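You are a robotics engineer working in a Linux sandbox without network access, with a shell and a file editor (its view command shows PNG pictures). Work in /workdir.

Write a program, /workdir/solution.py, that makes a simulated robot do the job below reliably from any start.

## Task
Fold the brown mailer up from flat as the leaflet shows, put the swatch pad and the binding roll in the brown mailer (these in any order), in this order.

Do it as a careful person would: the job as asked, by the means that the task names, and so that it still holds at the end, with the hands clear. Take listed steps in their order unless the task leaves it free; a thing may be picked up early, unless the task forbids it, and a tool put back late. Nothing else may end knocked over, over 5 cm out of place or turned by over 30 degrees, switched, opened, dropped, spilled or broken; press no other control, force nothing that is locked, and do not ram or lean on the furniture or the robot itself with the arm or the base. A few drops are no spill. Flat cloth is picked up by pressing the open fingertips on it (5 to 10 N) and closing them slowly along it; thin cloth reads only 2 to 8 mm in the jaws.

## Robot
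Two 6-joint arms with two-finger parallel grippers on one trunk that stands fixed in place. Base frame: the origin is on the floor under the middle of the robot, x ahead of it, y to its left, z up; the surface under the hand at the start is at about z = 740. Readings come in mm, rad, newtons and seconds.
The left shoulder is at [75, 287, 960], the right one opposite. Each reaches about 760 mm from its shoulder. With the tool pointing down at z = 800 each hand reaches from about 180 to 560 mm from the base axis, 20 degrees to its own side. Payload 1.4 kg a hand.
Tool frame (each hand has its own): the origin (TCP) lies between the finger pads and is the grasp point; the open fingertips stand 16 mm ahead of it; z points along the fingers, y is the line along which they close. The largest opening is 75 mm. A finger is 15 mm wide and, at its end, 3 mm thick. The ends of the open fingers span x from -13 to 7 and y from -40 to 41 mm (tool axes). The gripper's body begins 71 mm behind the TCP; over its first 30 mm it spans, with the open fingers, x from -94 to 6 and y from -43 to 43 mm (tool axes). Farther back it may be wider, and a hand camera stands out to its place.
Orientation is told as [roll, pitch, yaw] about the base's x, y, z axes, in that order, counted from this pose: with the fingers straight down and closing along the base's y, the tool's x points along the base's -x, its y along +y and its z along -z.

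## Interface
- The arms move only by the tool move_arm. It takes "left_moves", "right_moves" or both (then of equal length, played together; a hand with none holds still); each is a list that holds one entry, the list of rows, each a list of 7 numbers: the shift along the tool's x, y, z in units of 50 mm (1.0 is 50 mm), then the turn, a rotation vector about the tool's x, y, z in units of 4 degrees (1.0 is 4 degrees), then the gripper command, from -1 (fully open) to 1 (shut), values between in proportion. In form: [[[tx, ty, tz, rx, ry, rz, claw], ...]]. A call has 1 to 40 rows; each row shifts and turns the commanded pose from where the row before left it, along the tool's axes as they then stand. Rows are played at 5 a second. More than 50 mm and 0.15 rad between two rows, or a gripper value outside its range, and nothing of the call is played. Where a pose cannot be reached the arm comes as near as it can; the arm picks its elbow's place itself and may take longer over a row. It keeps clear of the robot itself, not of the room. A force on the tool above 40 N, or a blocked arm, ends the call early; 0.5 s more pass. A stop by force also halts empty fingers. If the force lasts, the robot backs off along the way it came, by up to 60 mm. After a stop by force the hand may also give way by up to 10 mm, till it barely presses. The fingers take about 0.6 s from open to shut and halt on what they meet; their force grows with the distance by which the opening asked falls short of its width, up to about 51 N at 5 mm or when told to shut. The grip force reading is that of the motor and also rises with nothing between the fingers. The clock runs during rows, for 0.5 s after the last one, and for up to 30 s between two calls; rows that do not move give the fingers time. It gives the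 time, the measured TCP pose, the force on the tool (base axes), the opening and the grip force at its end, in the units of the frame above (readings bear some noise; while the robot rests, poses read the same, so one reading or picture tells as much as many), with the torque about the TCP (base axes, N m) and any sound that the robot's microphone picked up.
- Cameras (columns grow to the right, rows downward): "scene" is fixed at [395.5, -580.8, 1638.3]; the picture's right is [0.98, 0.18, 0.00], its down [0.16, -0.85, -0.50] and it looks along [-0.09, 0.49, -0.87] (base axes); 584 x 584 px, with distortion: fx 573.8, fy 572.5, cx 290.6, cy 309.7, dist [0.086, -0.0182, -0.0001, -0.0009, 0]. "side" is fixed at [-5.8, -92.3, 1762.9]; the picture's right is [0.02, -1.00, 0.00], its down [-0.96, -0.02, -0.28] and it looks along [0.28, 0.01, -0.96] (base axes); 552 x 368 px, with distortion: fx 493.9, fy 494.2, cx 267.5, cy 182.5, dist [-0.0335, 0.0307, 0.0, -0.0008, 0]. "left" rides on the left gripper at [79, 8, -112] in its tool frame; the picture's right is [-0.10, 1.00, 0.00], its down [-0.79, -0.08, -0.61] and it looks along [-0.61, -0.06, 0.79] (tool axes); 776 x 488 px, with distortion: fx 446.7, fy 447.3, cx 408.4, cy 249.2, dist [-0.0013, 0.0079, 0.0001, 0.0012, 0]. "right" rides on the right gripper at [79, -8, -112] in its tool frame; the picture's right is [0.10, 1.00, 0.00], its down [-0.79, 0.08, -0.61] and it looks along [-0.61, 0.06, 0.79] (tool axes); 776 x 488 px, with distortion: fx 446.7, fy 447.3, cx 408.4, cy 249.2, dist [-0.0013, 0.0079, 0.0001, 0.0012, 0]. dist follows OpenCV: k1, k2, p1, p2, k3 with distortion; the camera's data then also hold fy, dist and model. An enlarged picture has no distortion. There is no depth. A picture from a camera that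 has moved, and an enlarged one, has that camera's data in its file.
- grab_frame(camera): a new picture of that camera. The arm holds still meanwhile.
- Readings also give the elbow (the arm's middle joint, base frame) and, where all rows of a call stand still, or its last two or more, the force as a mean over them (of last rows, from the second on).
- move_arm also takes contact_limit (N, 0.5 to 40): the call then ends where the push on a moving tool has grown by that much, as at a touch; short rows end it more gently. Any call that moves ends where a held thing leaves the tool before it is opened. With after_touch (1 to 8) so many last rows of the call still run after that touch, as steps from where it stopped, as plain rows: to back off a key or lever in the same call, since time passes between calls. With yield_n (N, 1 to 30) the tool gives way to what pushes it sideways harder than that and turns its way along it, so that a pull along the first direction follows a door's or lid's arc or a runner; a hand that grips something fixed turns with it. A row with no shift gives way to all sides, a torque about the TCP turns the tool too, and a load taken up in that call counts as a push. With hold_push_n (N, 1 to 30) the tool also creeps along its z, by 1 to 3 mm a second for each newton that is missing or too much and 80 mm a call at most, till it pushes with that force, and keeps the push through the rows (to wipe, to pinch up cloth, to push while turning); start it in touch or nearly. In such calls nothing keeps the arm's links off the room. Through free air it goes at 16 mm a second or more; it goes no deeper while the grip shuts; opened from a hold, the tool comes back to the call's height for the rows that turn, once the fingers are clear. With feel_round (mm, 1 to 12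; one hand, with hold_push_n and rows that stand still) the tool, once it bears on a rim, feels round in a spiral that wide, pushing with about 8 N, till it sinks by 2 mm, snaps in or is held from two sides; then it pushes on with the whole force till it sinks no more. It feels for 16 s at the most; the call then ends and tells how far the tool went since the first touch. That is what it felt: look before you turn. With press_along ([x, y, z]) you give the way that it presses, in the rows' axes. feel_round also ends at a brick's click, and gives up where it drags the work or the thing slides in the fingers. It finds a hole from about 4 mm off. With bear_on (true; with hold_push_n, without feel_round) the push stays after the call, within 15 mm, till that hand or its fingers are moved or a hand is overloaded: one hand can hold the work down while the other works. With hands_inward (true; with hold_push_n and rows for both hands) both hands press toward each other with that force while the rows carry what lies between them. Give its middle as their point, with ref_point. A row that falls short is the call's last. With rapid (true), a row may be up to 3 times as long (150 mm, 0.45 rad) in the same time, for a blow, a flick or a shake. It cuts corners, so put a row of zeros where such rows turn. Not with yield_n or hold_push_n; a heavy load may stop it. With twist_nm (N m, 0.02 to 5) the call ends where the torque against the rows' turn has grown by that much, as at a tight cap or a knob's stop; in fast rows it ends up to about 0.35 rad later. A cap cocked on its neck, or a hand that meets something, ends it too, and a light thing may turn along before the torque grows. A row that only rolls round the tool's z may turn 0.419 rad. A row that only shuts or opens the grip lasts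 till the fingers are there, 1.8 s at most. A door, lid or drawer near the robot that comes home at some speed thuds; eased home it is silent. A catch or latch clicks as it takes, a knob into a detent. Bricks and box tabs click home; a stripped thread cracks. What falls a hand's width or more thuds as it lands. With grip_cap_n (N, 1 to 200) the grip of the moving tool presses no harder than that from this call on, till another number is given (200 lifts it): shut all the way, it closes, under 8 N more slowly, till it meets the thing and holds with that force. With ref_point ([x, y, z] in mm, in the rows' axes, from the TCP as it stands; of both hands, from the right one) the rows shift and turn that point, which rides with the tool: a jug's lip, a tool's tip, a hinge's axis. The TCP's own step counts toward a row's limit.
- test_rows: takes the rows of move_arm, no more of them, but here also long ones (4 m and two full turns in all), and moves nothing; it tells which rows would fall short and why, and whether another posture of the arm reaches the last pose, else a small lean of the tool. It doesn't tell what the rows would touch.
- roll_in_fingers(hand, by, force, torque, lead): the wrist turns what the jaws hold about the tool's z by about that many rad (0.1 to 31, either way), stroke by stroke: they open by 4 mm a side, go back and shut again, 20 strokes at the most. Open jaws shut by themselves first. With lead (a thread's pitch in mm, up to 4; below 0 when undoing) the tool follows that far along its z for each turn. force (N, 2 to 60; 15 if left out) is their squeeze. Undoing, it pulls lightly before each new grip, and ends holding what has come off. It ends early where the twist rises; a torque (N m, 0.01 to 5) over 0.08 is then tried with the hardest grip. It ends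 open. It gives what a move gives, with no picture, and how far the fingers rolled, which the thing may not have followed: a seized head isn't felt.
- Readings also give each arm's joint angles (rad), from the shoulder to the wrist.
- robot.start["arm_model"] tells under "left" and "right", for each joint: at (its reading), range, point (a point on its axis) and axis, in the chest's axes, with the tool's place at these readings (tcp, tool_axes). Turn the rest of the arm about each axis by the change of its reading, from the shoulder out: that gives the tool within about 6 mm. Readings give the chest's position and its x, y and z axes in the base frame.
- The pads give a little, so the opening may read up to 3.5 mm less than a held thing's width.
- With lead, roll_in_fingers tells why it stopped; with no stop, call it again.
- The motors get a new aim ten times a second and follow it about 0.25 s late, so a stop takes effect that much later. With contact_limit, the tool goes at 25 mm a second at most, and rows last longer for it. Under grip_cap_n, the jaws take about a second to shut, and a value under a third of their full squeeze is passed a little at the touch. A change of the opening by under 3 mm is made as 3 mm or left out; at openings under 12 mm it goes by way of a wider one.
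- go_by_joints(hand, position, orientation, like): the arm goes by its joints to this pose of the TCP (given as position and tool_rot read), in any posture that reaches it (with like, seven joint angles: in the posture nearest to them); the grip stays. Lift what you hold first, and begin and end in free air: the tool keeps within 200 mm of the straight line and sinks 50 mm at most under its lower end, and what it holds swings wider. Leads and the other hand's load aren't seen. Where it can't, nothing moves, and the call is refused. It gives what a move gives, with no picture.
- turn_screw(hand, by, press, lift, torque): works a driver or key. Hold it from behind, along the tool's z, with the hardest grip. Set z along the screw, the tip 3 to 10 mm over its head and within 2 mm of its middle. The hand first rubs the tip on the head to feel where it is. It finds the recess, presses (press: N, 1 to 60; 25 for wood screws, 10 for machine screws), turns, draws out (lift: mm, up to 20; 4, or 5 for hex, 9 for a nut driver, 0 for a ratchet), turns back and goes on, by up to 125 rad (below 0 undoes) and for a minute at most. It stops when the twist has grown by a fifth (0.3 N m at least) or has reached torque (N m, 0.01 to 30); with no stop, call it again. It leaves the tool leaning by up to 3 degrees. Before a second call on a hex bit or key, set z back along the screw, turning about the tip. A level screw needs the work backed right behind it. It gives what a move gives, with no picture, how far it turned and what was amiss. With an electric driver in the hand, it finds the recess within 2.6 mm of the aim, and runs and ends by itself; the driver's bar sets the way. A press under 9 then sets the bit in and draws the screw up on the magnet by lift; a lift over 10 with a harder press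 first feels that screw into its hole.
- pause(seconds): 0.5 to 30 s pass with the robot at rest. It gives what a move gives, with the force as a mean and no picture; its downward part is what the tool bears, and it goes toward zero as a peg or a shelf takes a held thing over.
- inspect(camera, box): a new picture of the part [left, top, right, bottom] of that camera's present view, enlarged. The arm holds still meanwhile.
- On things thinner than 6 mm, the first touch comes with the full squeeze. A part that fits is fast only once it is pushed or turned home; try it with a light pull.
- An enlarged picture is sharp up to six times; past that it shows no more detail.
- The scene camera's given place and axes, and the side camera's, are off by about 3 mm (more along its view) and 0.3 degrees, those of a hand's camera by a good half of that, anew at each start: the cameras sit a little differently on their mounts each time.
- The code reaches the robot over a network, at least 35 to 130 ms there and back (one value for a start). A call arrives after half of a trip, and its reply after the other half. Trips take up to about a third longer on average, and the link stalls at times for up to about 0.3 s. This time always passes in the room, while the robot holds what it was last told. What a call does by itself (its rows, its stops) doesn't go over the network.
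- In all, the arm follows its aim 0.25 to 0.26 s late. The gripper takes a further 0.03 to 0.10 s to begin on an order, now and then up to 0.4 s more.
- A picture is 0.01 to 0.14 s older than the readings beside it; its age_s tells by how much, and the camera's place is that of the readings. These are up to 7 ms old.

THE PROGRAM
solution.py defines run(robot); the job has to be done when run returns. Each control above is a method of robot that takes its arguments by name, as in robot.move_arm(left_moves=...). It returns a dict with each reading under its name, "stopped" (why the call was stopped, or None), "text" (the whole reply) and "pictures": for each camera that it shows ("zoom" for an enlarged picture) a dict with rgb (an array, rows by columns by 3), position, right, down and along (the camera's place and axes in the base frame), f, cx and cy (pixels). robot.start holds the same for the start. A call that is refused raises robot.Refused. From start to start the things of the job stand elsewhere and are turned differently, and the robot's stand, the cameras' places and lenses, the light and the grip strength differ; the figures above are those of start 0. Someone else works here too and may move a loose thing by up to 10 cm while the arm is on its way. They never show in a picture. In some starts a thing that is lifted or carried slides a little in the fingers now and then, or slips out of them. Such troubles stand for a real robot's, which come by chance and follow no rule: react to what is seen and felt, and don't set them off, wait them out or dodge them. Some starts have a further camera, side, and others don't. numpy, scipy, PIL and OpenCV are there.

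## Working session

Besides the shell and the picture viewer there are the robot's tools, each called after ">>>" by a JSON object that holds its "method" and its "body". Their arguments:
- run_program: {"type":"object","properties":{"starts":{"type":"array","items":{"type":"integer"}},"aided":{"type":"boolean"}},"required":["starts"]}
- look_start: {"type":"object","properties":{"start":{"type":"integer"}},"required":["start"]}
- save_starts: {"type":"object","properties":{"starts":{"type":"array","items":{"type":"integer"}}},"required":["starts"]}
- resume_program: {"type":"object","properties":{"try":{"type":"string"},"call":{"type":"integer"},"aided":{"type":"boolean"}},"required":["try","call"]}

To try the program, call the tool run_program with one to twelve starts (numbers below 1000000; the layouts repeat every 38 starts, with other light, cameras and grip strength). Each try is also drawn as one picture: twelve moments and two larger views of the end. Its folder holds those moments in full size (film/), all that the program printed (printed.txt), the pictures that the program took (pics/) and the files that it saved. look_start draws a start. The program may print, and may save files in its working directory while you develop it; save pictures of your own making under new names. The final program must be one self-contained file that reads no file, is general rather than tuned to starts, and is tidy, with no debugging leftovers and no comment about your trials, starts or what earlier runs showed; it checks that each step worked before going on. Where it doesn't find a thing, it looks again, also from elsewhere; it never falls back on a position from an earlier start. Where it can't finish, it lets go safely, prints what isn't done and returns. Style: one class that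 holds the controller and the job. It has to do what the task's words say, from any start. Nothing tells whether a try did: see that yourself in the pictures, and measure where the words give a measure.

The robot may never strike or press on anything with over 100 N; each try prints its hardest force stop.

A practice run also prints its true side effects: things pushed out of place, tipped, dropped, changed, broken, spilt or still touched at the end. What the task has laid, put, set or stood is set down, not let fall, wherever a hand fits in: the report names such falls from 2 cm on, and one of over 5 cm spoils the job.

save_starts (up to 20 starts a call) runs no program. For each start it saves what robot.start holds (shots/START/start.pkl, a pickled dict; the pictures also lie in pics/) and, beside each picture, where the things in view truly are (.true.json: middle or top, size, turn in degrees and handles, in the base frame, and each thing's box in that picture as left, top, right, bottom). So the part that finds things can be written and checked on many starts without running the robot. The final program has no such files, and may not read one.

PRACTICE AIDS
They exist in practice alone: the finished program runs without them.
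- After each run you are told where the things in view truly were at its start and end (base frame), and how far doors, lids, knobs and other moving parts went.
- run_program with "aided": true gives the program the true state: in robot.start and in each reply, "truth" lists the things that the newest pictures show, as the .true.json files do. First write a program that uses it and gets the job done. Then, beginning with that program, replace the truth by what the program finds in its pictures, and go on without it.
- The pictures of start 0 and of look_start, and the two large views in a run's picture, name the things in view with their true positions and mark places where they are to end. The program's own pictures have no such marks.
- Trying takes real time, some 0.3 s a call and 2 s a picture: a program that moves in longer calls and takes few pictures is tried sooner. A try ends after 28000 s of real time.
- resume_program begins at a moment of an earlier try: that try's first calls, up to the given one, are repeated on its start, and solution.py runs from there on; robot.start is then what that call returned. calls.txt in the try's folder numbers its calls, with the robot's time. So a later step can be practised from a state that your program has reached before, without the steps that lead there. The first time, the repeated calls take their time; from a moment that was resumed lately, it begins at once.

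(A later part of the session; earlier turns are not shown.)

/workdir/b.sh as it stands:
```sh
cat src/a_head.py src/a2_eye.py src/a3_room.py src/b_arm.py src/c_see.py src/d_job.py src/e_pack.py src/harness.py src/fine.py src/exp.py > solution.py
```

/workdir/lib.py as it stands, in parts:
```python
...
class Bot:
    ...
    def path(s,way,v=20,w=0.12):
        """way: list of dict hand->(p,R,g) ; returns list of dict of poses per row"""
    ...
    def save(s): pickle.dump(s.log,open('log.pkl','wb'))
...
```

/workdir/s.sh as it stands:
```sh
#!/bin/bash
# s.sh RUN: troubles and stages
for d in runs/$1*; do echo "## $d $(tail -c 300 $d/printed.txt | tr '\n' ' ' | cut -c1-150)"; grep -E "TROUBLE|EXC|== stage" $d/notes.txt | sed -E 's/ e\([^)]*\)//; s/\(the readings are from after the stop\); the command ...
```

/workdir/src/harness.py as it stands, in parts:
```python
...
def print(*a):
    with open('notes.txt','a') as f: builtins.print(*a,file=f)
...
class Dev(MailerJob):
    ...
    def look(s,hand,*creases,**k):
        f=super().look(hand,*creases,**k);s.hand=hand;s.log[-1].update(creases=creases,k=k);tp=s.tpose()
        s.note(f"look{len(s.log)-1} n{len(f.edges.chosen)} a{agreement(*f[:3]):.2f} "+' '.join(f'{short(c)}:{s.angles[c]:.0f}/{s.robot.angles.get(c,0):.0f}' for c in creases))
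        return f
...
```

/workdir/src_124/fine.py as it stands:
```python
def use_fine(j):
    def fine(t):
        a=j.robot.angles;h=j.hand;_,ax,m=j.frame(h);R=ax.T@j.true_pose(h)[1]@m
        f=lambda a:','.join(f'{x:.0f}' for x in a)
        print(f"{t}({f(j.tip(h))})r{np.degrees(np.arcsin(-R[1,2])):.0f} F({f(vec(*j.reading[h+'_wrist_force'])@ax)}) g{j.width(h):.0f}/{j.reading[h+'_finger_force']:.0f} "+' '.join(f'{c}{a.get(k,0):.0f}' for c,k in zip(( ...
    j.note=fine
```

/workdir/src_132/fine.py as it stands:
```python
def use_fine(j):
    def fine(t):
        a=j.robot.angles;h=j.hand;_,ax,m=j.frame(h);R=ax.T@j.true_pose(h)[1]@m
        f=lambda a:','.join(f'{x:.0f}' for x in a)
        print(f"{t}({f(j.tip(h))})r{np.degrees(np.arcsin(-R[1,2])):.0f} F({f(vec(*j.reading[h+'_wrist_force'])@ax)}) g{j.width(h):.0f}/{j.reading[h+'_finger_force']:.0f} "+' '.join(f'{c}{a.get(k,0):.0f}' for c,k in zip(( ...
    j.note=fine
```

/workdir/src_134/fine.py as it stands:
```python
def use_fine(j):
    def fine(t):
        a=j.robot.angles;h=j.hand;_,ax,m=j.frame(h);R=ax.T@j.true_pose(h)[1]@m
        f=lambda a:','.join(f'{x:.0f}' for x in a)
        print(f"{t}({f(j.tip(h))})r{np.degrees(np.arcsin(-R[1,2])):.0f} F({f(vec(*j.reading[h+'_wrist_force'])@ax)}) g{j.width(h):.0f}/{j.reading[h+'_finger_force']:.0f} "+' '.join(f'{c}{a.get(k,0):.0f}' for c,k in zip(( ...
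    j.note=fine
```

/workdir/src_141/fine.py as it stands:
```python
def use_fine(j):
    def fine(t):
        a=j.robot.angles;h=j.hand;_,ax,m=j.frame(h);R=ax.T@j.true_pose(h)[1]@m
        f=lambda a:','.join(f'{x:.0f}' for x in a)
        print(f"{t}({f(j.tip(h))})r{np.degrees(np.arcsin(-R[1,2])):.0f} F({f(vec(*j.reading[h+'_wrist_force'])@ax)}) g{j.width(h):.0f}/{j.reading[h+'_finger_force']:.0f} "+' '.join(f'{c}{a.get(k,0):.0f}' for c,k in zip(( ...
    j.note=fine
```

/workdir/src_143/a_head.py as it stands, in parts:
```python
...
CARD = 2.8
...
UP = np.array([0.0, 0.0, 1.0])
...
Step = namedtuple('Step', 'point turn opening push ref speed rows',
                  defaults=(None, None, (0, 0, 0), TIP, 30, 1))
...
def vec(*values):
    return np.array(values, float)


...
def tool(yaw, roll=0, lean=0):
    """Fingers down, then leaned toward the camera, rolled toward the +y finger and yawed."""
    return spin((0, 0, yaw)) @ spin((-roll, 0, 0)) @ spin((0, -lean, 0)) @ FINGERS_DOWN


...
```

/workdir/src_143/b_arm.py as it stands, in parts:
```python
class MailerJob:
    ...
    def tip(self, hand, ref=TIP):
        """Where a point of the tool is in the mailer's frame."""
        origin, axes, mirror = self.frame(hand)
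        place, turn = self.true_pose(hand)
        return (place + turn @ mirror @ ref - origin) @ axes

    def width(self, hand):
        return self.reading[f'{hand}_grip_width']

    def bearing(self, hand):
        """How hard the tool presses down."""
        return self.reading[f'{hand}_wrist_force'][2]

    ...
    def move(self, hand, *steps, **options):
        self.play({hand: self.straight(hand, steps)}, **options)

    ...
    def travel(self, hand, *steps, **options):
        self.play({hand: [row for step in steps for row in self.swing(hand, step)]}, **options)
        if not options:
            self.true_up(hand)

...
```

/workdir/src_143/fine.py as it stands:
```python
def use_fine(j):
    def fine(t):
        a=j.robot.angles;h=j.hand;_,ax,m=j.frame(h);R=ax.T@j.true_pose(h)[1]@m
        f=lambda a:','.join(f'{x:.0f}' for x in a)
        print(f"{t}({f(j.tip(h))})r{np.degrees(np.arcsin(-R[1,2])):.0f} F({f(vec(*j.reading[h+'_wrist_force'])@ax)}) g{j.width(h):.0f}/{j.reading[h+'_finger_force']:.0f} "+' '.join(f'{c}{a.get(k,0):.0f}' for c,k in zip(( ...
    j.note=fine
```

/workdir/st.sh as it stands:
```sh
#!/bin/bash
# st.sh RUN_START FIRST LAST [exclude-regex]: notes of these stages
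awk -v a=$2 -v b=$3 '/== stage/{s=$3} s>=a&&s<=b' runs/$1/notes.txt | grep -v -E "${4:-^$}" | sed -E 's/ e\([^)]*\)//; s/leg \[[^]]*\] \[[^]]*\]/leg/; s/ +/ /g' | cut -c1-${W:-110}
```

```bash
cd /workdir; ./s.sh 143 | cut -c1-220; W=130 ./st.sh 143_start55 2 2 | head -70
```

```text
## runs/143_start55 
  s2 [170]  (stopped in row 8 (left hand):  at 40 N ): l(-92,64,5) g55/0  M[-4 -3  0] 
  s2 [207]  (stopped in row 4 (left hand):  at 40 N ): l(-102,65,4) g70/0  M[-5 -3  1] 
  s2 [241]  (stopped in row 3 (left hand):  at 40 N ): l(-99,65,5) g67/0  M[-4 -3  0] 
  s2 [274]  (stopped in row 5 (left hand):  at 41 N ): l(-88,66,8) g66/0  M[-8 -3  0] 
  s2 [307]  (stopped in row 8 (left hand):  at 40 N ): l(-94,65,5) g56/8  M[-4 -3  0] 
  s2 [339]  (stopped in row 8 (left hand):  at 40 N ): l(-91,64,5) g56/0  M[-4 -2  0] 
   ... x3
  s2 [448]  (stopped in row 4 (left hand):  at 46 N ): l(-96,63,7) g70/0  M[-4 -3  1] 
  s2 [534]  (stopped in row 6 (left hand):  at 42 N ): l(-100,66,5) g63/0  M[-5 -2  1] 
  s2 [585]  (stopped in row 7 (left hand):  at 42 N ): l(-101,64,5) g58/0  M[-6 -3  0] 
  s2 [617]  (stopped in row 8 (left hand):  at 40 N ): l(-93,66,5) g55/2  M[-3 -1  0] 
  s2 [652]  (stopped in row 8 (left hand):  at 40 N ): l(-94,64,4) g55/2  M[-3 -2  0] 
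  s2 EXC Trouble  (stopped in row 8 (left hand):  at 40 N ) ['persist:1919']
  last stage 2 at 148.2
## runs/143_start56 
  s2 [226] the rim of the front wall slips off the finger: l(-97,70,113) g74/0  M[-5  1  0] 
  s3 [320] the rim of the back wall slips off the finger: l(68,115,91) g74/0   
  s3 [381] the rim of the back wall slips off the finger: l(65,114,90) g75/0   
  s3 [408]  (right hand out of reach, approached as far as the arm can): r(-26,52,3) g0/34   
  s3 [430]  (right hand out of reach, approached as far as the arm can): r(-24,54,6) g0/33   
   ... x10
  s3 EXC Trouble  (right hand out of reach, approached as far as the arm can) ['persist:1919']
  last stage 3 at 269.7
## runs/143_start57 
  s0 [62]  (left hand out of reach, approached as far as the arm can): l(-41,211,154) g75/0   
  s2 [214] the rim of the front wall slips off the finger: l(-70,64,92) g75/0   
  s19 [1120] right outer not folded
  s19 [1178] the finger does not get under the side: r(-12,209,32) g74/0   
  s22 [1356] the binding roll is not between the fingers: r(-225,286,11) g0/8   
  last stage 25 at 1459.4
## runs/143_start61 
  last stage 25 at 1209.6
## runs/143_start70 
  s2 [114]  (stopped in row 4 (left hand):  at 44 N ): l(-91,63,6) g66/0  M[-3 -3  0] 
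  s2 [177]  (stopped in row 3 (left hand):  at 43 N ): l(-100,62,6) g70/0  M[-6 -6  0] 
  s3 [320] the rim of the back wall slips off the finger: l(71,109,89) g74/0   
  s3 [409] the rim of the back wall slips off the finger: l(70,112,91) g75/0   
  s19 [1294] right outer not folded
  last stage 25 at 1559.9
## runs/143_start71 
  s2 [145]  (stopped in row 3 (left hand):  at 51 N ): l(-91,66,8) g64/0  M[-4 -3  0] 
  s2 [195] the rim of the front wall slips off the finger: l(-72,63,92) g75/0  M[ 2 -3  0] 
  s19 [1099] right outer not folded
  last stage 25 at 1383.6
## runs/143_start72 
  last stage 25 at 1249.2
## runs/143_start73 
  s2 [160]  (stopped in row 7 (left hand):  at 40 N ): l(-92,65,6) g64/0   
  s2 [196]  (stopped in row 4 (left hand):  at 44 N ): l(-85,66,10) g70/0  M[-4  0  0] 
  s2 [240] the rim of the front wall slips off the finger: l(-69,65,91) g75/0   
  s14 [914] left outer not folded
  s19 [1223] right outer not folded
  s19 [1294] right outer not folded
  last stage 25 at 1549.0
## runs/143_start74 
  s6 [424]  (right hand out of reach, approached as far as the arm can): r(-29,72,66) g75/0 front=98  
  s12 [793]  (stopped in row 9 (left hand): the arm was blocked (forearm on something outside); the commanded pose is now the measured o
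  s12 [833]  (stopped in row 4 (left hand): the arm was blocked (forearm on something outside); the commanded pose is now the measured o
  last stage 25 at 1295.0
## runs/143_start75 
  last stage 25 at 1282.9
== stage 2 at 148.2
[149] look28 n201 a0.98 front:-0/0: l(-70,217,150) F(-3,-1,-1) g0/46 
[153] look29 n66 a0.95 : l(-89,61,87) F(2,-1,0) g71/0 M[-2 -4 0] 
[157] down 2 [-52.7 66.9 7.6]: l(-88,67,9) F(-1,-2,23) g71/0 M[-2 -4 0] 
[162] down 2 [-55.9 66. 7.9]: l(-91,66,9) F(-1,-1,21) g70/0 M[-1 -3 0] 
[165] probe2.5 [-58.5 66.7 7.3]: l(-86,67,8) F(0,-2,22) g54/0 M[-2 -3 0] 
[167] probe1.2 [-58.6 66.2 8. ]: l(-86,66,8) F(-2,-1,22) g55/0 M[-3 -3 0] 
[170] TROUBLE a move ended early (stopped in row 8 (left hand): the force on the tool passed its limit at 40 N (the readings are f
[176] true: l(-72,221,147) F(2,0,1) g55/0 M[-4 -3 0] 
[179] look30 n237 a0.97 : l(-67,224,149) F(-1,0,0) g55/0 
[180] look31 n242 a0.96 front:-1/0: l(-69,220,149) F(1,0,0) g55/0 
[184] look32 n67 a0.96 : l(-90,62,85) F(-2,1,0) g71/0 M[-2 -3 0] 
[188] down 2 [-52.1 67. 7.9]: l(-87,67,9) F(0,-2,22) g71/0 M[-2 -3 0] 
[194] down 2 [-55.7 66.7 8.1]: l(-91,67,9) F(-1,-1,23) g71/0 M[-1 -3 0] 
[196] probe2.5 [-57.6 67.1 8. ]: l(-85,67,8) F(0,-2,21) g55/0 M[-2 -3 0] 
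[198] probe1.2 [-59.1 66.7 8.1]: l(-86,67,8) F(1,-2,22) g54/0 M[-3 -3 0] 
[200] probe-0.1 [-60.8 66.4 7.8]: l(-87,67,7) F(-1,-2,22) g53/0 M[-4 -3 0] 
[203] probe-1.4 [-60.9 66.1 8. ]: l(-89,66,7) F(-2,-2,23) g56/8 M[-5 -3 1] 
[205] probe-2.7 [-61.7 66.2 8. ]: l(-90,66,6) F(-2,-3,22) g56/9 M[-6 -3 1] 
[207] TROUBLE a move ended early (stopped in row 4 (left hand): the force on the tool passed its limit at 40 N (the readings are f
[213] true: l(-71,223,147) F(0,0,0) g54/0 M[-6 -2 1] 
[215] look33 n157 a0.97 : r(-66,217,150) F(-1,0,0) g0/47 
[216] look34 n242 a0.97 front:-1/0: l(-72,220,149) F(3,1,1) g54/0 
[220] look35 n67 a0.96 : l(-90,62,86) F(1,1,1) g71/0 M[-2 -4 0] 
[224] down 2 [-52.7 67. 7.5]: l(-88,67,9) F(-1,-2,23) g71/0 M[-2 -4 0] 
[230] down 2 [-56.7 66.9 7.6]: l(-92,67,8) F(-1,-2,22) g70/0 M[-1 -3 0] 
[232] probe2.5 [-58.5 67. 7.3]: l(-86,67,8) F(-2,-2,21) g55/0 M[-2 -3 0] 
[234] probe1.2 [-59.3 66.7 7.7]: l(-87,67,8) F(2,-1,19) g55/0 M[-3 -3 0] 
[236] probe-0.1 [-60.5 66. 7.9]: l(-88,66,7) F(1,-1,18) g55/2 M[-4 -3 0] 
[239] probe-1.4 [-60.3 66.5 7.9]: l(-88,67,7) F(-2,-2,23) g56/8 M[-4 -3 0] 
[241] TROUBLE a move ended early (stopped in row 3 (left hand): the force on the tool passed its limit at 40 N (the readings are f
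[247] true: l(-70,222,147) F(2,1,1) g54/0 M[-5 -3 0] 
[249] look36 n238 a0.96 : l(-64,223,149) F(1,2,0) g54/0 
[250] look37 n243 a0.97 front:-1/0: l(-69,220,150) F(2,0,0) g54/0 
[254] look38 n69 a0.96 : l(-91,61,86) F(1,0,0) g71/0 M[-2 -3 0] 
[258] down 2 [-55. 65.9 7.3]: l(-90,66,9) F(-1,-3,21) g71/0 M[-2 -3 0] 
[260] probe2.5 [-55.4 65.6 7.5]: l(-83,66,8) F(-1,-2,23) g55/0 M[-3 -3 0] 
[263] probe1.2 [-56.5 66.2 7.6]: l(-84,66,8) F(-1,-3,22) g54/0 M[-4 -3 0] 
[265] probe-0.1 [-58.2 66.5 7.7]: l(-85,67,7) F(-1,-2,20) g54/0 M[-5 -3 0] 
[267] probe-1.4 [-60.5 66.9 7.1]: l(-88,67,6) F(2,-3,24) g55/0 M[-6 -3 0] 
[269] probe-2.7 [-63. 67.3 6.6]: l(-90,67,6) F(2,-3,27) g54/0 M[-7 -3 0] 
[272] probe-4.0 [-64.8 68.1 6.8]: l(-91,68,5) F(4,-3,30) g53/0 M[-8 -3 0] 
[274] TROUBLE a move ended early (stopped in row 5 (left hand): the force on the tool passed its limit at 41 N (the readings are f
[280] true: l(-71,223,145) F(-2,-1,0) g54/0 M[-7 -2 0] 
[283] look39 n151 a0.97 : r(-63,219,150) F(1,0,0) g0/46 
[284] look40 n242 a0.97 front:-0/-0: l(-72,220,150) F(3,1,1) g54/0 
[288] look41 n67 a0.97 : l(-91,62,85) F(-1,1,1) g70/0 M[-2 -3 0] 
[292] down 2 [-53.2 65.8 7.4]: l(-88,66,8) F(-2,-3,21) g70/0 M[-2 -3 0] 
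[297] down 2 [-56.8 67.2 8. ]: l(-92,67,9) F(1,-1,20) g70/0 M[-1 -3 0] 
[300] probe2.5 [-58.6 68.2 7.7]: l(-86,68,8) F(0,0,24) g54/0 M[-2 -3 0] 
[302] probe1.2 [-59.5 67.9 7.7]: l(-87,68,8) F(-1,-3,23) g54/0 M[-3 -3 0] 
[304] probe-0.1 [-60.2 67.9 7.3]: l(-88,68,7) F(-1,-3,26) g55/0 M[-4 -3 0] 
[307] TROUBLE a move ended early (stopped in row 8 (left hand): the force on the tool passed its limit at 40 N (the readings are f
[315] true: l(-70,222,147) F(2,0,0) g70/0 M[-2 -2 0] 
[317] look42 n246 a0.97 : l(-68,222,150) F(1,1,0) g70/0 
[318] look43 n247 a0.97 front:-0/0: l(-69,220,151) F(0,0,-1) g70/0 
[322] look44 n68 a0.96 : l(-90,62,87) F(1,0,2) g70/0 M[-2 -3 0] 
[326] down 2 [-53.7 66.7 7.4]: l(-89,67,8) F(-1,-3,21) g70/0 M[-2 -3 0] 
[331] down 2 [-55. 66.1 7.4]: l(-91,66,8) F(1,-1,24) g72/0 
[334] probe2.5 [-56.1 66.2 8. ]: l(-83,66,8) F(1,-2,20) g54/0 M[-2 -2 0] 
[336] probe1.2 [-57.6 66.4 7.4]: l(-85,66,7) F(0,-3,24) g54/0 M[-3 -2 0] 
[339] TROUBLE a move ended early (stopped in row 8 (left hand): the force on the tool passed its limit at 40 N (the readings are f
[345] true: l(-72,222,148) F(0,1,0) g53/0 M[-4 -2 0] 
[347] look45 n157 a0.97 : r(-66,218,151) F(-2,0,0) g0/46 
[349] look46 n242 a0.97 front:-0/0: l(-73,220,150) F(1,1,1) g53/0 
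[353] look47 n67 a0.96 : l(-91,62,87) F(0,0,0) g70/0 M[-2 -3 0] 
[357] down 2 [-53.9 67.2 7.7]: l(-89,67,9) F(-1,-3,24) g70/0 M[-2 -3 0] 
[362] down 2 [-55.1 66.3 7.4]: l(-91,66,8) F(0,-2,21) g72/0 
[365] probe2.5 [-57. 66.8 7.7]: l(-84,67,8) F(1,-2,20) g54/0 M[-2 -2 0] 
[367] probe1.2 [-58.2 67.2 7.5]: l(-85,67,7) F(-1,-3,23) g54/0 M[-3 -2 0] 
```

```bash
cd /workdir; python3 smoke.py 143_55 2 | tail -1; grep -h "TROUBLE" runs/143_start55/notes.txt | head -3; grep -n "" runs/143_start55/calls.txt | sed -n 95,125p | cut -c1-200; cat ed.py
```

```text
resume 143_start55 [['94', '148.2']]
[170] TROUBLE a move ended early (stopped in row 8 (left hand): the force on the tool passed its limit at 40 N (the readings are from after the stop); the commanded pose is now the measured one): l(-92,64,5) e(0,0,0) F(2,-2,6) g55/0  M[-4 -3  0] 
[207] TROUBLE a move ended early (stopped in row 4 (left hand): the force on the tool passed its limit at 40 N (the readings are from after the stop); the commanded pose is now the measured one): l(-102,65,4) e(0,0,0) F(0,-3,12) g70/0  M[-5 -3  1] 
[241] TROUBLE a move ended early (stopped in row 3 (left hand): the force on the tool passed its limit at 40 N (the readings are from after the stop); the commanded pose is now the measured one): l(-99,65,5) e(1,0,0) F(-1,-1,9) g67/0  M[-4 -3  0] 
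95:95 149.0 s move_arm
96:96 149.1 s grab_frame
97:97 152.7 s move_arm
98:98 152.8 s grab_frame
99:99 155.6 s move_arm
100:100 156.8 s move_arm
101:101 158.5 s move_arm
102:102 161.2 s move_arm
103:103 162.4 s move_arm
104:104 164.6 s move_arm
105:105 166.8 s move_arm
106:106 169.3 s move_arm
107:107 170.5 s move_arm
108:108 172.1 s move_arm
109:109 173.5 s move_arm
110:110 176.3 s move_arm
111:111 177.1 s go_by_joints
112:112 178.1 s move_arm
113:113 178.8 s move_arm
114:114 178.9 s grab_frame
115:115 180.0 s move_arm
116:116 180.1 s grab_frame
117:117 184.0 s move_arm
118:118 184.1 s grab_frame
119:119 186.9 s move_arm
120:120 188.1 s move_arm
121:121 189.7 s move_arm
122:122 192.3 s move_arm
123:123 193.5 s move_arm
124:124 195.8 s move_arm
125:125 198.1 s move_arm
def sub(f,old,new):
    s=open('/workdir/src/'+f).read();assert s.count(old)==1,(f,old,s.count(old));open('/workdir/src/'+f,'w').write(s.replace(old,new))
def between(f,a,b,new):
    s=open('/workdir/src/'+f).read();i=s.index(a);j=s.index(b,i+1);open('/workdir/src/'+f,'w').write(s[:i]+new+s[j:])
```

```bash
cd /workdir; cat > src/exp.py <<'EOF'
LAST=30
def setup(j):
    hand='left';s,v,lean,height=-1,65,0,58
    gap=70.5;spot=vec(-55,v,CARD+2)
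    def step(roll, squeeze=0, push=(0, 0), above=0, slid=0,rows=3):
        turn = tool(-90, -s * roll, lean)
        return Step(spot + (s * slid, 0, 0) - above * turn[:, 2] * (1, 0, 1), turn, gap - squeeze, (-s * push[0], 0, -push[1]),(0, -s * (gap - min(squeeze, 7) - slid) / 2, 16), rows=rows)
    def trial():
      for name,roll,want,mode in (('air23',6,23,'n'),('lvl23',1,23,'n'),('low23',-2,23,'n'),('low17',-2,17,'n'),('lvl17',1,17,'n'),('still',1,23,'s'),('fingers',1,23,'f'),('arm',1,23,'a')):
        j.travel(hand, step(roll, above=80));j.look(hand)
        j.move(hand, step(roll, above=12), step(roll)._replace(speed=4),step(roll, 0, (0, 10)))
        down = 10 + np.clip(0.8 * (want - j.bearing(hand)), -5, 14)
        j.move(hand, step(roll, 0, (0, down)));down+=np.clip(want-j.bearing(hand),-5,5)
        out=[]
        for k in range(6):
            pinch=step(roll,17,(0,down));op=step(roll,0,(0,down))
            if mode=='s': pinch=op
            if mode=='f': pinch=op._replace(opening=pinch.opening)
            if mode=='a': pinch=pinch._replace(opening=op.opening)
            try:
                j.move(hand,op,pinch,pinch._replace(rows=2),grip_cap_n=10);out.append(f'{j.bearing(hand):.0f}/g{j.width(hand):.0f}')
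            except Trouble as t:
                out.append('STOP'+re.findall(r'row (\d+)',str(t))[0]+'@'+re.findall(r'at (\d+) N',str(t))[0])
                if name=='lvl23': print(j.reading['text'][:900])
                j.move(hand,op)
        print(name,f'{down:.0f}',out)
        j.move(hand, Step(j.tip(hand), None, j.width(hand) + 3, rows=3),Step(j.tip(hand) + 12 * UP, speed=6),step(roll, above=80))
    j.stages=lambda:[None,None,trial]
EOF
sh b.sh
```

```text
(no output)
```

>>> {"method": "resume_program", "body": {"try": "143_start55", "call": 94, "aided": true}}

```text
start 55: the program ran to its end; ended at 320 s after 89 calls; force stops 0; side effects: none; picture: runs/144_start55/film.png
truly, at the start (base frame, mm): brown mailer middle [307.0, 242.0, 741.0], turned -98.0 degrees; swatch pad middle [428.0, 17.0, 752.0], turned 171.0 degrees; brown mailer inside top [311.0, 241.0, 743.0], turned -98.0 degrees; binding roll middle [340.0, -98.0, 756.0], turned -48.0 degrees; brown mailer left outer wall middle [325.0, 373.0, 741.0], turned to 0.0 degrees (shut 90.0, open 0.0); brown mailer left wall top middle [330.0, 405.0, 741.0], turned to 0.0 degrees (shut 90.0, open 0.0); brown mailer left inner wall middle [334.0, 436.0, 741.0], turned to 0.0 degrees (shut 90.0, open 0.0); brown mailer left back ear middle [416.0, 356.0, 741.0], turned to 0.0 degrees (shut 90.0, open 0.0); brown mailer left front ear middle [234.0, 382.0, 741.0], turned to -0.0 degrees (shut 90.0, open 0.0); tray middle [389.0, -285.0, 767.0], turned -90.0 degrees; brown mailer back wall middle [399.0, 229.0, 741.0], turned to -0.0 degrees (shut 90.0, open 0.0); brown mailer front wall middle [215.0, 255.0, 741.0], turned to 0.0 degrees (shut 90.0, open 0.0); brown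 mailer left lid wing middle [507.0, 328.0, 741.0], turned to 0.0 degrees (shut 90.0, open 0.0); brown mailer lid middle [489.0, 216.0, 741.0], turned to -0.0 degrees (shut 90.0, open 0.0); green tag middle [555.0, -470.0, 780.0], turned -90.0 degrees; cloth middle [380.0, -629.0, 741.0], its own corners [[245.0, -442.0, 741.0], [246.0, -802.0, 742.0], [506.0, -811.0, 741.0], [505.0, -451.0, 741.0]], 100% lying open
truly, at the end (base frame, mm): brown mailer middle [401.0, 195.0, 742.0], turned -83.0 degrees; swatch pad middle [263.0, -66.0, 752.0], turned -91.0 degrees; brown mailer inside top [405.0, 195.0, 743.0], turned -83.0 degrees; binding roll middle [340.0, -98.0, 756.0], turned -48.0 degrees; brown mailer left front ear middle [294.0, 311.0, 742.0], turned to 0.4 degrees (shut 90.0, open 0.0); brown mailer front wall middle [309.0, 184.0, 742.0], turned to 0.4 degrees (shut 90.0, open 0.0); brown mailer left outer wall middle [385.0, 326.0, 742.0], turned to 0.1 degrees (shut 90.0, open 0.0); brown mailer left wall top middle [381.0, 358.0, 742.0], turned to -0.1 degrees (shut 90.0, open 0.0); brown mailer right inner wall middle [424.0, 0.0, 742.0], turned to -0.1 degrees (shut 90.0, open 0.0); brown mailer left inner wall middle [377.0, 390.0, 742.0], turned to -0.0 degrees (shut 90.0, open 0.0); brown mailer right wall top middle [421.0, 31.0, 742.0], turned to -0.2 degrees (shut 90.0, open 0.0); brown mailer right front ear middle [325.0, 56.0, 742.0], turned to 0.4 degrees (shut 90.0, open 0.0); brown mailer right outer wall middle [417.0, 63.0, 742.0], turned to 0.2 degrees (shut 90.0, open 0.0); brown mailer left back ear middle [476.0, 333.0, 742.0], turned to 0.1 degrees (shut 90.0, open 0.0); brown mailer back wall middle [493.0, 206.0, 742.0],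 turned to -0.0 degrees (shut 90.0, open 0.0); brown mailer right back ear middle [507.0, 78.0, 742.0], turned to 0.4 degrees (shut 90.0, open 0.0)
truly, parts that move: brown mailer left outer wall turns from 90 (shut) to 0 (open) degrees: 0 at the start, 0 to 0.7 on the way, 0.1 at the end; brown mailer left wall top turns from 90 (shut) to 0 (open) degrees: 0 at the start, -0.1 to 0 on the way, -0.1 at the end; brown mailer left inner wall turns from 90 (shut) to 0 (open) degrees: 0 at the start, 0 to 0 on the way, -0 at the end; brown mailer left back ear turns from 90 (shut) to 0 (open) degrees: 0 at the start, 0 to 0.2 on the way, 0.1 at the end; brown mailer left front ear turns from 90 (shut) to 0 (open) degrees: -0 at the start, -0 to 0.4 on the way, 0.4 at the end; brown mailer back wall turns from 90 (shut) to 0 (open) degrees: -0 at the start, -0.1 to -0 on the way, -0 at the end; brown mailer front wall turns from 90 (shut) to 0 (open) degrees: 0 at the start, 0 to 1.7 on the way, 0.4 at the end; brown mailer left lid wing turns from 90 (shut) to 0 (open) degrees: 0 at the start, 0 to 0.1 on the way, 0.1 at the end
```

```bash
cd /workdir; grep -v look runs/144_start55/notes.txt | cut -c1-400
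```

```text
resumed /workdir/runs/143_start55/states.pkl 2
== stage 2 at 149.3
air23 16 ['20/g55', '23/g54', '22/g54', '22/g54', '23/g54', '23/g54']
lvl23 11 ['20/g53', '18/g54', '22/g54', '19/g55', '18/g55', '22/g55']
low23 12 ['24/g64', '23/g63', '23/g63', '19/g63', '24/g63', '23/g63']
low17 7 ['18/g58', '17/g57', '15/g57', '14/g56', '14/g56', '14/g55']
lvl17 5 ['12/g54', '-0/g53', '10/g55', '12/g55', '11/g54', '12/g54']
still 13 ['22/g70', '22/g70', '22/g70', '22/g70', '22/g70', '23/g70']
fingers 13 ['17/g54', '17/g55', '18/g55', '20/g55', '19/g55', '19/g54']
arm 16 ['27/g71', '25/g71', '25/g71', '23/g71', '26/g71', '24/g71']
== stage 3 at 320.4
```

```bash
cd /workdir; cat > src/exp.py <<'EOF'
LAST=30
def setup(j):
    hand='left';s,v,lean,height=-1,65,0,58
    gap=70.5;spot=vec(-59,v,CARD+2)
    def step(roll, squeeze=0, push=(0, 0), above=0, slid=0,rows=3):
        turn = tool(-90, -s * roll, lean)
        return Step(spot + (s * slid, 0, 0) - above * turn[:, 2] * (1, 0, 1), turn, gap - squeeze, (-s * push[0], 0, -push[1]),(0, -s * (gap - min(squeeze, 7) - slid) / 2, 16), rows=rows)
    def standing(): return j.tip(hand, (0, -s * j.width(hand) / 2, 16))
    def trial():
      for name,want,sq,rows in (('a',23,17,3),('a',23,17,3),('b',18,17,3),('b',18,17,3),('c',23,11,3),('c',23,11,3),('d',23,17,5),('d',23,17,5)):
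        roll=2.5
        j.travel(hand, step(roll, above=80));j.look(hand)
        j.move(hand, step(roll, above=12), step(roll)._replace(speed=4),step(roll, 0, (0, 10)))
        down = 10 + np.clip(0.8 * (want - j.bearing(hand)), -5, 14)
        j.move(hand, step(roll, 0, (0, down)));down+=np.clip(want-j.bearing(hand),-5,5)
        out=[f'{standing()[0]:.0f}']
        for k in range(7):
            roll=2.5-1.3*k
            pinch=step(roll,sq,(0,down),rows=rows);op=step(roll,0,(0,down),rows=rows)
            try:
                j.move(hand,op,pinch,pinch._replace(rows=2),grip_cap_n=10);out.append(f'{j.bearing(hand):.0f}/g{j.width(hand):.0f}/{standing()[0]:.0f}')
            except Trouble as t:
                out.append('STOP'+re.findall(r'row (\d+)',str(t))[0]+'@'+re.findall(r'at (\d+) N',str(t))[0])
        print(name,f'{down:.0f}',' '.join(out))
        j.move(hand, Step(j.tip(hand), None, j.width(hand) + 3, rows=3),Step(j.tip(hand) + 12 * UP, speed=6),step(roll, above=80))
    j.stages=lambda:[None,None,trial]
EOF
sh b.sh
```

```text
(no output)
```

>>> {"method": "resume_program", "body": {"try": "143_start55", "call": 94, "aided": true}}

```text
start 55: the program ran to its end; ended at 374 s after 102 calls; force stops 3, the hardest at 41 N; side effects: none; picture: runs/145_start55/film.png
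truly, at the start (base frame, mm): brown mailer middle [307.0, 242.0, 741.0], turned -98.0 degrees; swatch pad middle [428.0, 17.0, 752.0], turned 171.0 degrees; brown mailer inside top [311.0, 241.0, 743.0], turned -98.0 degrees; binding roll middle [340.0, -98.0, 756.0], turned -48.0 degrees; brown mailer left outer wall middle [325.0, 373.0, 741.0], turned to 0.0 degrees (shut 90.0, open 0.0); brown mailer left wall top middle [330.0, 405.0, 741.0], turned to 0.0 degrees (shut 90.0, open 0.0); brown mailer left inner wall middle [334.0, 436.0, 741.0], turned to 0.0 degrees (shut 90.0, open 0.0); brown mailer left back ear middle [416.0, 356.0, 741.0], turned to 0.0 degrees (shut 90.0, open 0.0); brown mailer left front ear middle [234.0, 382.0, 741.0], turned to -0.0 degrees (shut 90.0, open 0.0); tray middle [389.0, -285.0, 767.0], turned -90.0 degrees; brown mailer back wall middle [399.0, 229.0, 741.0], turned to -0.0 degrees (shut 90.0, open 0.0); brown mailer front wall middle [215.0, 255.0, 741.0], turned to 0.0 degrees (shut 90.0, open 0.0); brown mailer left lid wing middle [507.0, 328.0, 741.0], turned to 0.0 degrees (shut 90.0, open 0.0); brown mailer lid middle [489.0, 216.0, 741.0], turned to -0.0 degrees (shut 90.0, open 0.0); green tag middle [555.0, -470.0, 780.0], turned -90.0 degrees; cloth middle [380.0, -629.0, 741.0], its own corners [[245.0, -442.0, 741.0], [246.0, -802.0, 742.0], [506.0, -811.0, 741.0], [505.0, -451.0, 741.0]], 100% lying open
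truly, at the end (base frame, mm): brown mailer middle [386.0, 189.0, 742.0], turned -81.0 degrees; swatch pad middle [263.0, -66.0, 752.0], turned -91.0 degrees; brown mailer inside top [390.0, 189.0, 743.0], turned -81.0 degrees; binding roll middle [340.0, -98.0, 756.0], turned -48.0 degrees; brown mailer left front ear middle [275.0, 301.0, 742.0], turned to 0.3 degrees (shut 90.0, open 0.0); brown mailer front wall middle [294.0, 174.0, 742.0], turned to 0.1 degrees (shut 90.0, open 0.0); brown mailer left outer wall middle [365.0, 319.0, 742.0], turned to 0.1 degrees (shut 90.0, open 0.0); brown mailer left wall top middle [360.0, 351.0, 742.0], turned to -0.0 degrees (shut 90.0, open 0.0); brown mailer right inner wall middle [417.0, -6.0, 742.0], turned to -0.2 degrees (shut 90.0, open 0.0); brown mailer right wall top middle [412.0, 26.0, 742.0], turned to -0.3 degrees (shut 90.0, open 0.0); brown mailer left inner wall middle [355.0, 383.0, 742.0], turned to -0.0 degrees (shut 90.0, open 0.0); brown mailer right front ear middle [315.0, 47.0, 742.0], turned to 0.4 degrees (shut 90.0, open 0.0); brown mailer right outer wall middle [407.0, 58.0, 742.0], turned to 0.4 degrees (shut 90.0, open 0.0); brown mailer left back ear middle [456.0, 330.0, 742.0], turned to 0.1 degrees (shut 90.0, open 0.0); brown mailer back wall middle [478.0, 203.0, 742.0], turned to -0.1 degrees (shut 90.0, open 0.0); brown mailer right back ear middle [497.0, 76.0, 742.0], turned to 0.3 degrees (shut 90.0, open 0.0)
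truly, parts that move: brown mailer left outer wall turns from 90 (shut) to 0 (open) degrees: 0 at the start, 0 to 0.5 on the way, 0.1 at the end; brown mailer left wall top turns from 90 (shut) to 0 (open) degrees: 0 at the start, 0 to 0 on the way, -0 at the end; brown mailer left inner wall turns from 90 (shut) to 0 (open) degrees: 0 at the start, 0 to 0 on the way, -0 at the end; brown mailer left back ear turns from 90 (shut) to 0 (open) degrees: 0 at the start, 0 to 0.2 on the way, 0.1 at the end; brown mailer left front ear turns from 90 (shut) to 0 (open) degrees: -0 at the start, -0 to 0.4 on the way, 0.3 at the end; brown mailer back wall turns from 90 (shut) to 0 (open) degrees: -0 at the start, -0.1 to -0 on the way, -0.1 at the end; brown mailer front wall turns from 90 (shut) to 0 (open) degrees: 0 at the start, 0 to 1.2 on the way, 0.1 at the end; brown mailer left lid wing turns from 90 (shut) to 0 (open) degrees: 0 at the start, 0 to 0 on the way, 0 at the end
```

```bash
cd /workdir; grep -v look runs/145_start55/notes.txt | cut -c1-400
```

```text
resumed /workdir/runs/144_start55/states.pkl 2
== stage 2 at 149.3
a 16 -54 22/g55/-56 25/g55/-58 23/g55/-58 27/g60/-59 26/g60/-58 STOP4@40 STOP5@41
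[176] true: l(-95,66,84) e(-4,1,-2) F(-2,1,0) g71/0  M[-6 -3  0] 
a 18 -56 22/g53/-57 24/g54/-58 23/g54/-58 25/g60/-58 26/g60/-58 28/g60/-62 29/g54/-67
b 10 -56 14/g55/-57 15/g52/-59 19/g55/-59 20/g58/-59 18/g55/-61 25/g55/-62 28/g53/-66
b 12 -55 19/g55/-56 19/g54/-57 19/g55/-58 25/g60/-58 24/g60/-58 23/g58/-61 29/g55/-67
c 16 -53 24/g61/-54 22/g59/-54 24/g58/-55 24/g61/-56 24/g61/-56 26/g61/-59 29/g59/-63
c 15 -53 25/g60/-54 22/g60/-54 26/g61/-56 26/g61/-56 27/g61/-56 28/g60/-60 29/g60/-66
[296] true: l(-87,64,85) e(3,-1,-2) F(-1,1,1) g71/0  M[-3 -3  0] 
d 13 -55 16/g53/-57 18/g55/-58 20/g55/-59 25/g60/-57 24/g60/-58 26/g55/-64 28/g53/-68
d 14 -55 20/g55/-56 21/g55/-57 24/g55/-59 25/g59/-60 27/g59/-59 STOP7@40 34/g55/-71
== stage 3 at 373.9
```

```bash
cd /workdir; cat t130.py | head -40; cat off.py; ls shots | tr '\n' ' '; grep -h "pose \[" runs/143_start56/notes.txt runs/143_start74/notes.txt | cut -c1-150; grep -h LEANT runs/14[0-3]*/notes.txt | cut -c1-260 | head -20
```

```text
import pickle,glob,json,numpy as np
rows=[]
for d in sorted(glob.glob('shots/*'),key=lambda s:int(s.split('/')[1])):
    n=int(d.split('/')[1])
    if n>=38: continue
    T={}
    for f in glob.glob(d+'/pics/*.true.json'):
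        t=json.load(open(f));t=t if isinstance(t,list) else t.get('things',t)
        for x in t: T[x['name']]=x
    g=lambda k:(np.round(T[k].get('centre',T[k].get('middle'))[:2]).astype(int).tolist(),T[k].get('yaw')) if k in T else None
    print(n,g('brown mailer'),g('binding roll')[0] if g('binding roll') else None,g('swatch pad'),g('tray')[0] if g('tray') else None)
import sys,pickle,glob,time
src=''.join(open('src/'+f).read() for f in('a_head.py','a2_eye.py','a3_room.py','b_arm.py','c_see.py','d_job.py','e_pack.py'));exec(src)
from mont import mont
from PIL import Image
np.set_printoptions(precision=1,suppress=True,linewidth=200)
h=open('src/harness.py').read();exec(h[h.index('def plain'):h.index('class Spy')])
def rundir(r=None):
    R=str(r).split('_')
    return glob.glob(f'runs/{int(R[0]):03d}_'+('start'+R[1] if R[1:] else '*'))[0] if r else sorted(glob.glob('runs/*'))[-1]
def getlog(d):
    L=pickle.load(open(d+'/log.pkl','rb'))
    for e in L:
        if e['pic']['rgb'].ndim<3: e['pic']['rgb']=cv2.imdecode(e['pic']['rgb'],1)
    return L
def load(r=None):
    d=rundir(r);return getlog(d),pickle.load(open(d+'/states.pkl','rb'))
def job(state):
    j=MailerJob.__new__(MailerJob);j.caution=0;j.__dict__.update(unplain(plain(state)));return j
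def shot_of(e): return e['posture'],view_of(e['pic'])._replace(position=e['mount'][0],axes=e['mount'][1])
def view_at(e): return view_of(e['pic'])._replace(position=e['view'][0],axes=e['view'][1])
def draw(img,view,pose,angles,col=(0,255,0),all_=False):
    img=np.ascontiguousarray(img)
    if all_:
        T,S=placed(pose,angles);P=np.einsum('nij,nj->ni',T[EDGE_PANEL],EDGE_POINT+UP*1.4)+S[EDGE_PANEL]
    else:
        ch,fl=outline(view,pose,angles);P=carried(pose,angles,ch,fl)
    for p in project(view,P):
        if abs(p).max()<3000: cv2.circle(img,(int(p[0]*8),int(p[1]*8)),10,col,-1,cv2.LINE_AA,3)
    return img
def show(ims,n=3,w=520,tags=None):
    ims=[cv2.resize(m,(w,int(w*m.shape[0]/m.shape[1])),interpolation=cv2.INTER_AREA) for m in ims]
    Image.fromarray(mont(ims,n,None,tags or [str(i) for i in range(len(ims))])).save('v/a.png')
0 1 10 11 12 13 14 15 16 17 18 19 2 20 21 22 23 24 25 26 27 28 29 3 30 31 32 33 34 35 36 37 4 5 6 7 8 9 [67] pose [273.5 107.3  -2.4] 117.3 goal [389.  115.    5.5] 8.5: r(142,394,169) e(-1,0,-1) F(1,-1,1) g75/0   
[142] pose [380.2 116.7   2.5] 11.6 goal [389.  115.    5.5] 7.4: l(-72,214,148) e(0,0,-2) F(1,1,1) g0/41   
[174] pose [384.6 115.4   4.1] 7.6 goal [389.  115.    5.5] 8.4: l(-72,216,150) e(-1,-1,0) F(1,0,0) g0/40   
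[68] pose [195.2 144.   13.6] 778.1 goal [389.  125.    5.5] 28.5: r(105,437,170) e(0,0,0) F(-3,-1,-1) g75/0   
[147] pose [380.2 124.4   8.6] 32.9 goal [389. 115.   8.] 56.2: l(-50,223,150) e(0,0,0) F(1,0,-1) g0/41  M[-3  0  0] 
   LEANT [792] the left forearm leant on something, up to 46 N
   LEANT [793] the left forearm leant on something, up to 13 N
   LEANT [794] the left forearm leant on something, up to 12 N
   LEANT [796] the left forearm leant on something, up to 17 N
   LEANT [800] the left forearm leant on something, up to 4 N
   LEANT [829] the left forearm leant on something, up to 36 N
   LEANT [830] the left forearm leant on something, up to 36 N
   LEANT [832] the left forearm leant on something, up to 46 N
   LEANT [833] the left forearm leant on something, up to 8 N
   LEANT [834] the left forearm leant on something, up to 7 N
   LEANT [836] the left forearm leant on something, up to 22 N
```

```bash
cd /workdir; W=150 ./st.sh 143_start74 12 12 | cut -c1-330; python3 -c "
from PIL import Image
ims=[Image.open(f'shots/{n}/pics/000_scene.png') if __import__('os').path.exists(f'shots/{n}/pics/000_scene.png') else None for n in (18,36)]
print(ims)"; ls shots/18 shots/18/pics
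```

```text
== stage 12 at 780.6
[784] look53 n84 a0.94 back:83/82: l(-50,202,136) F(-2,0,-1) g0/44 
 LEANT [792] the left forearm leant on something, up to 46 N
 LEANT [793] the left forearm leant on something, up to 13 N
[793] TROUBLE a move ended early (stopped in row 9 (left hand): the arm was blocked (forearm on something outside); the commanded pose is now the meas
 LEANT [794] the left forearm leant on something, up to 12 N
 LEANT [796] the left forearm leant on something, up to 17 N
 LEANT [800] the left forearm leant on something, up to 4 N
[804] true: r(-70,222,150) F(-3,1,-1) g50/0 Rfe=87 M[-14 -9 -1] 
[807] true: l(-73,220,154) F(2,-1,1) g0/45 M[-14 -9 -1] 
[808] look54 n103 a0.93 : l(-62,222,150) F(2,1,0) g0/44 M[-3 -5 0] 
[819] hold: r(22,35,10) F(-6,5,22) g50/0 
[822] look55 n85 a0.93 back:83/81: l(-54,206,135) F(1,0,1) g0/44 
 LEANT [829] the left forearm leant on something, up to 36 N
[829] true: l(126,154,123) F(-11,-3,5) g0/44 
 LEANT [830] the left forearm leant on something, up to 36 N
 LEANT [832] the left forearm leant on something, up to 46 N
 LEANT [833] the left forearm leant on something, up to 8 N
[833] TROUBLE a move ended early (stopped in row 4 (left hand): the arm was blocked (forearm on something outside); the commanded pose is now the meas
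 LEANT [834] the left forearm leant on something, up to 7 N
 LEANT [836] the left forearm leant on something, up to 22 N
[844] true: r(-72,222,152) F(0,1,-2) g50/0 lid=-0 back=80 M[-13 -9 0] 
[847] true: l(-74,218,153) F(3,0,1) g0/45 M[-13 -9 0] 
[848] look56 n99 a0.94 : l(-61,226,150) F(-1,1,-1) g0/44 M[-4 -2 0] 
[<PIL.PngImagePlugin.PngImageFile image mode=RGB size=584x584 at 0x7F880786D6A0>, <PIL.PngImagePlugin.PngImageFile image mode=RGB size=584x584 at 0x7F88079EDF90>]
shots/18:
pics
start.pkl

shots/18/pics:
000_left.json
000_left.png
000_left.true.json
000_right.json
000_right.png
000_right.true.json
000_scene.json
000_scene.png
000_scene.true.json
000_side.json
000_side.png
000_side.true.json
```

```bash
cd /workdir; python3 -c "
from PIL import Image
import os
ims=[Image.open(f'shots/{n}/pics/000_{c}.png').convert('RGB') for n in (18,36) for c in ('scene','side') if os.path.exists(f'shots/{n}/pics/000_{c}.png')]
W=Image.new('RGB',(1170,1170))
for i,m in enumerate(ims): W.paste(m,((i%2)*585,(i//2)*585))
W.save('v/a.png')"; python3 t130.py | cut -c1-120
```

```text
0 ([264, 113], -97.0) [259, -192] ([365, -191], 107.0) [289, -385]
1 ([464, 191], -67.0) [468, -134] ([602, -92], 32.0) [489, -335]
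2 ([390, 191], -112.0) [303, -205] ([408, -158], 127.0) [389, -385]
3 ([420, 154], -78.0) [319, -153] ([478, -136], 47.0) [439, -335]
4 ([436, 159], -85.0) [261, -79] ([369, -126], 169.0) [389, -335]
5 ([385, 141], -86.0) [434, -136] ([573, -130], -44.0) None
6 ([307, 126], -84.0) [327, -151] ([514, -92], 66.0) [389, -335]
7 ([434, 243], -45.0) [292, -22] ([412, -35], -41.0) [389, -235]
8 ([382, 163], -110.0) [238, -174] ([409, -99], -134.0) None
9 ([453, 128], -55.0) [350, -105] ([482, -185], -57.0) [389, -385]
10 ([393, 134], -96.0) [474, -136] ([577, -110], -12.0) None
11 ([285, 270], -93.0) [278, -19] ([414, 10], 32.0) [339, -235]
12 ([407, 208], -99.0) [503, -10] ([334, -90], -18.0) [389, -285]
13 ([398, 75], -103.0) [318, -220] ([533, -195], 109.0) None
14 ([280, 227], -80.0) [257, -72] ([390, -61], 25.0) None
15 ([401, 201], -117.0) [345, -84] ([448, -61], 120.0) [389, -335]
16 ([325, 179], -97.0) [338, -111] ([448, -40], 0.0) [389, -285]
17 ([307, 242], -98.0) [340, -98] ([428, 17], 171.0) [389, -285]
18 ([275, 106], -92.0) [200, -192] ([390, -148], -125.0) None
19 ([344, 91], -67.0) [295, -209] ([493, -185], 88.0) [389, -385]
20 ([426, 260], -70.0) [428, -23] ([574, -34], 54.0) [489, -235]
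21 ([375, 282], -65.0) [444, -37] ([553, -21], -98.0) [439, -235]
22 ([412, 184], -84.0) [433, -139] ([564, -143], 28.0) [489, -335]
23 ([436, 136], -110.0) [480, -109] ([355, -170], -24.0) [389, -385]
24 ([385, 244], -108.0) [313, -58] ([462, -73], -173.0) [439, -285]
25 ([410, 125], -78.0) [386, -208] ([557, -105], 164.0) None
26 ([389, 250], -102.0) [305, -24] ([423, -47], -12.0) [339, -285]
27 ([285, 271], -69.0) [224, 48] ([368, -37], -30.0) None
28 ([342, 189], -65.0) [240, -64] ([400, -65], 21.0) [289, -335]
29 ([265, 85], -103.0) [239, -208] ([379, -179], 152.0) None
30 ([376, 54], -74.0) [516, -200] ([343, -251], 157.0) [389, -435]
31 ([422, -22], -70.0) [254, -223] ([375, -246], -159.0) [389, -435]
32 ([431, 223], -82.0) [534, -68] ([384, -93], -40.0) [439, -285]
33 ([336, 229], -64.0) [314, -44] ([467, -79], -155.0) [389, -285]
34 ([424, 209], -54.0) [424, -36] ([333, -49], -80.0) [439, -335]
35 ([397, 164], -110.0) [378, -111] ([499, -118], -173.0) [389, -335]
36 ([214, 140], -79.0) [256, -136] ([375, -80], -64.0) [289, -385]
37 ([415, 170], -71.0) [300, -123] ([465, -104], 13.0) [339, -335]
```

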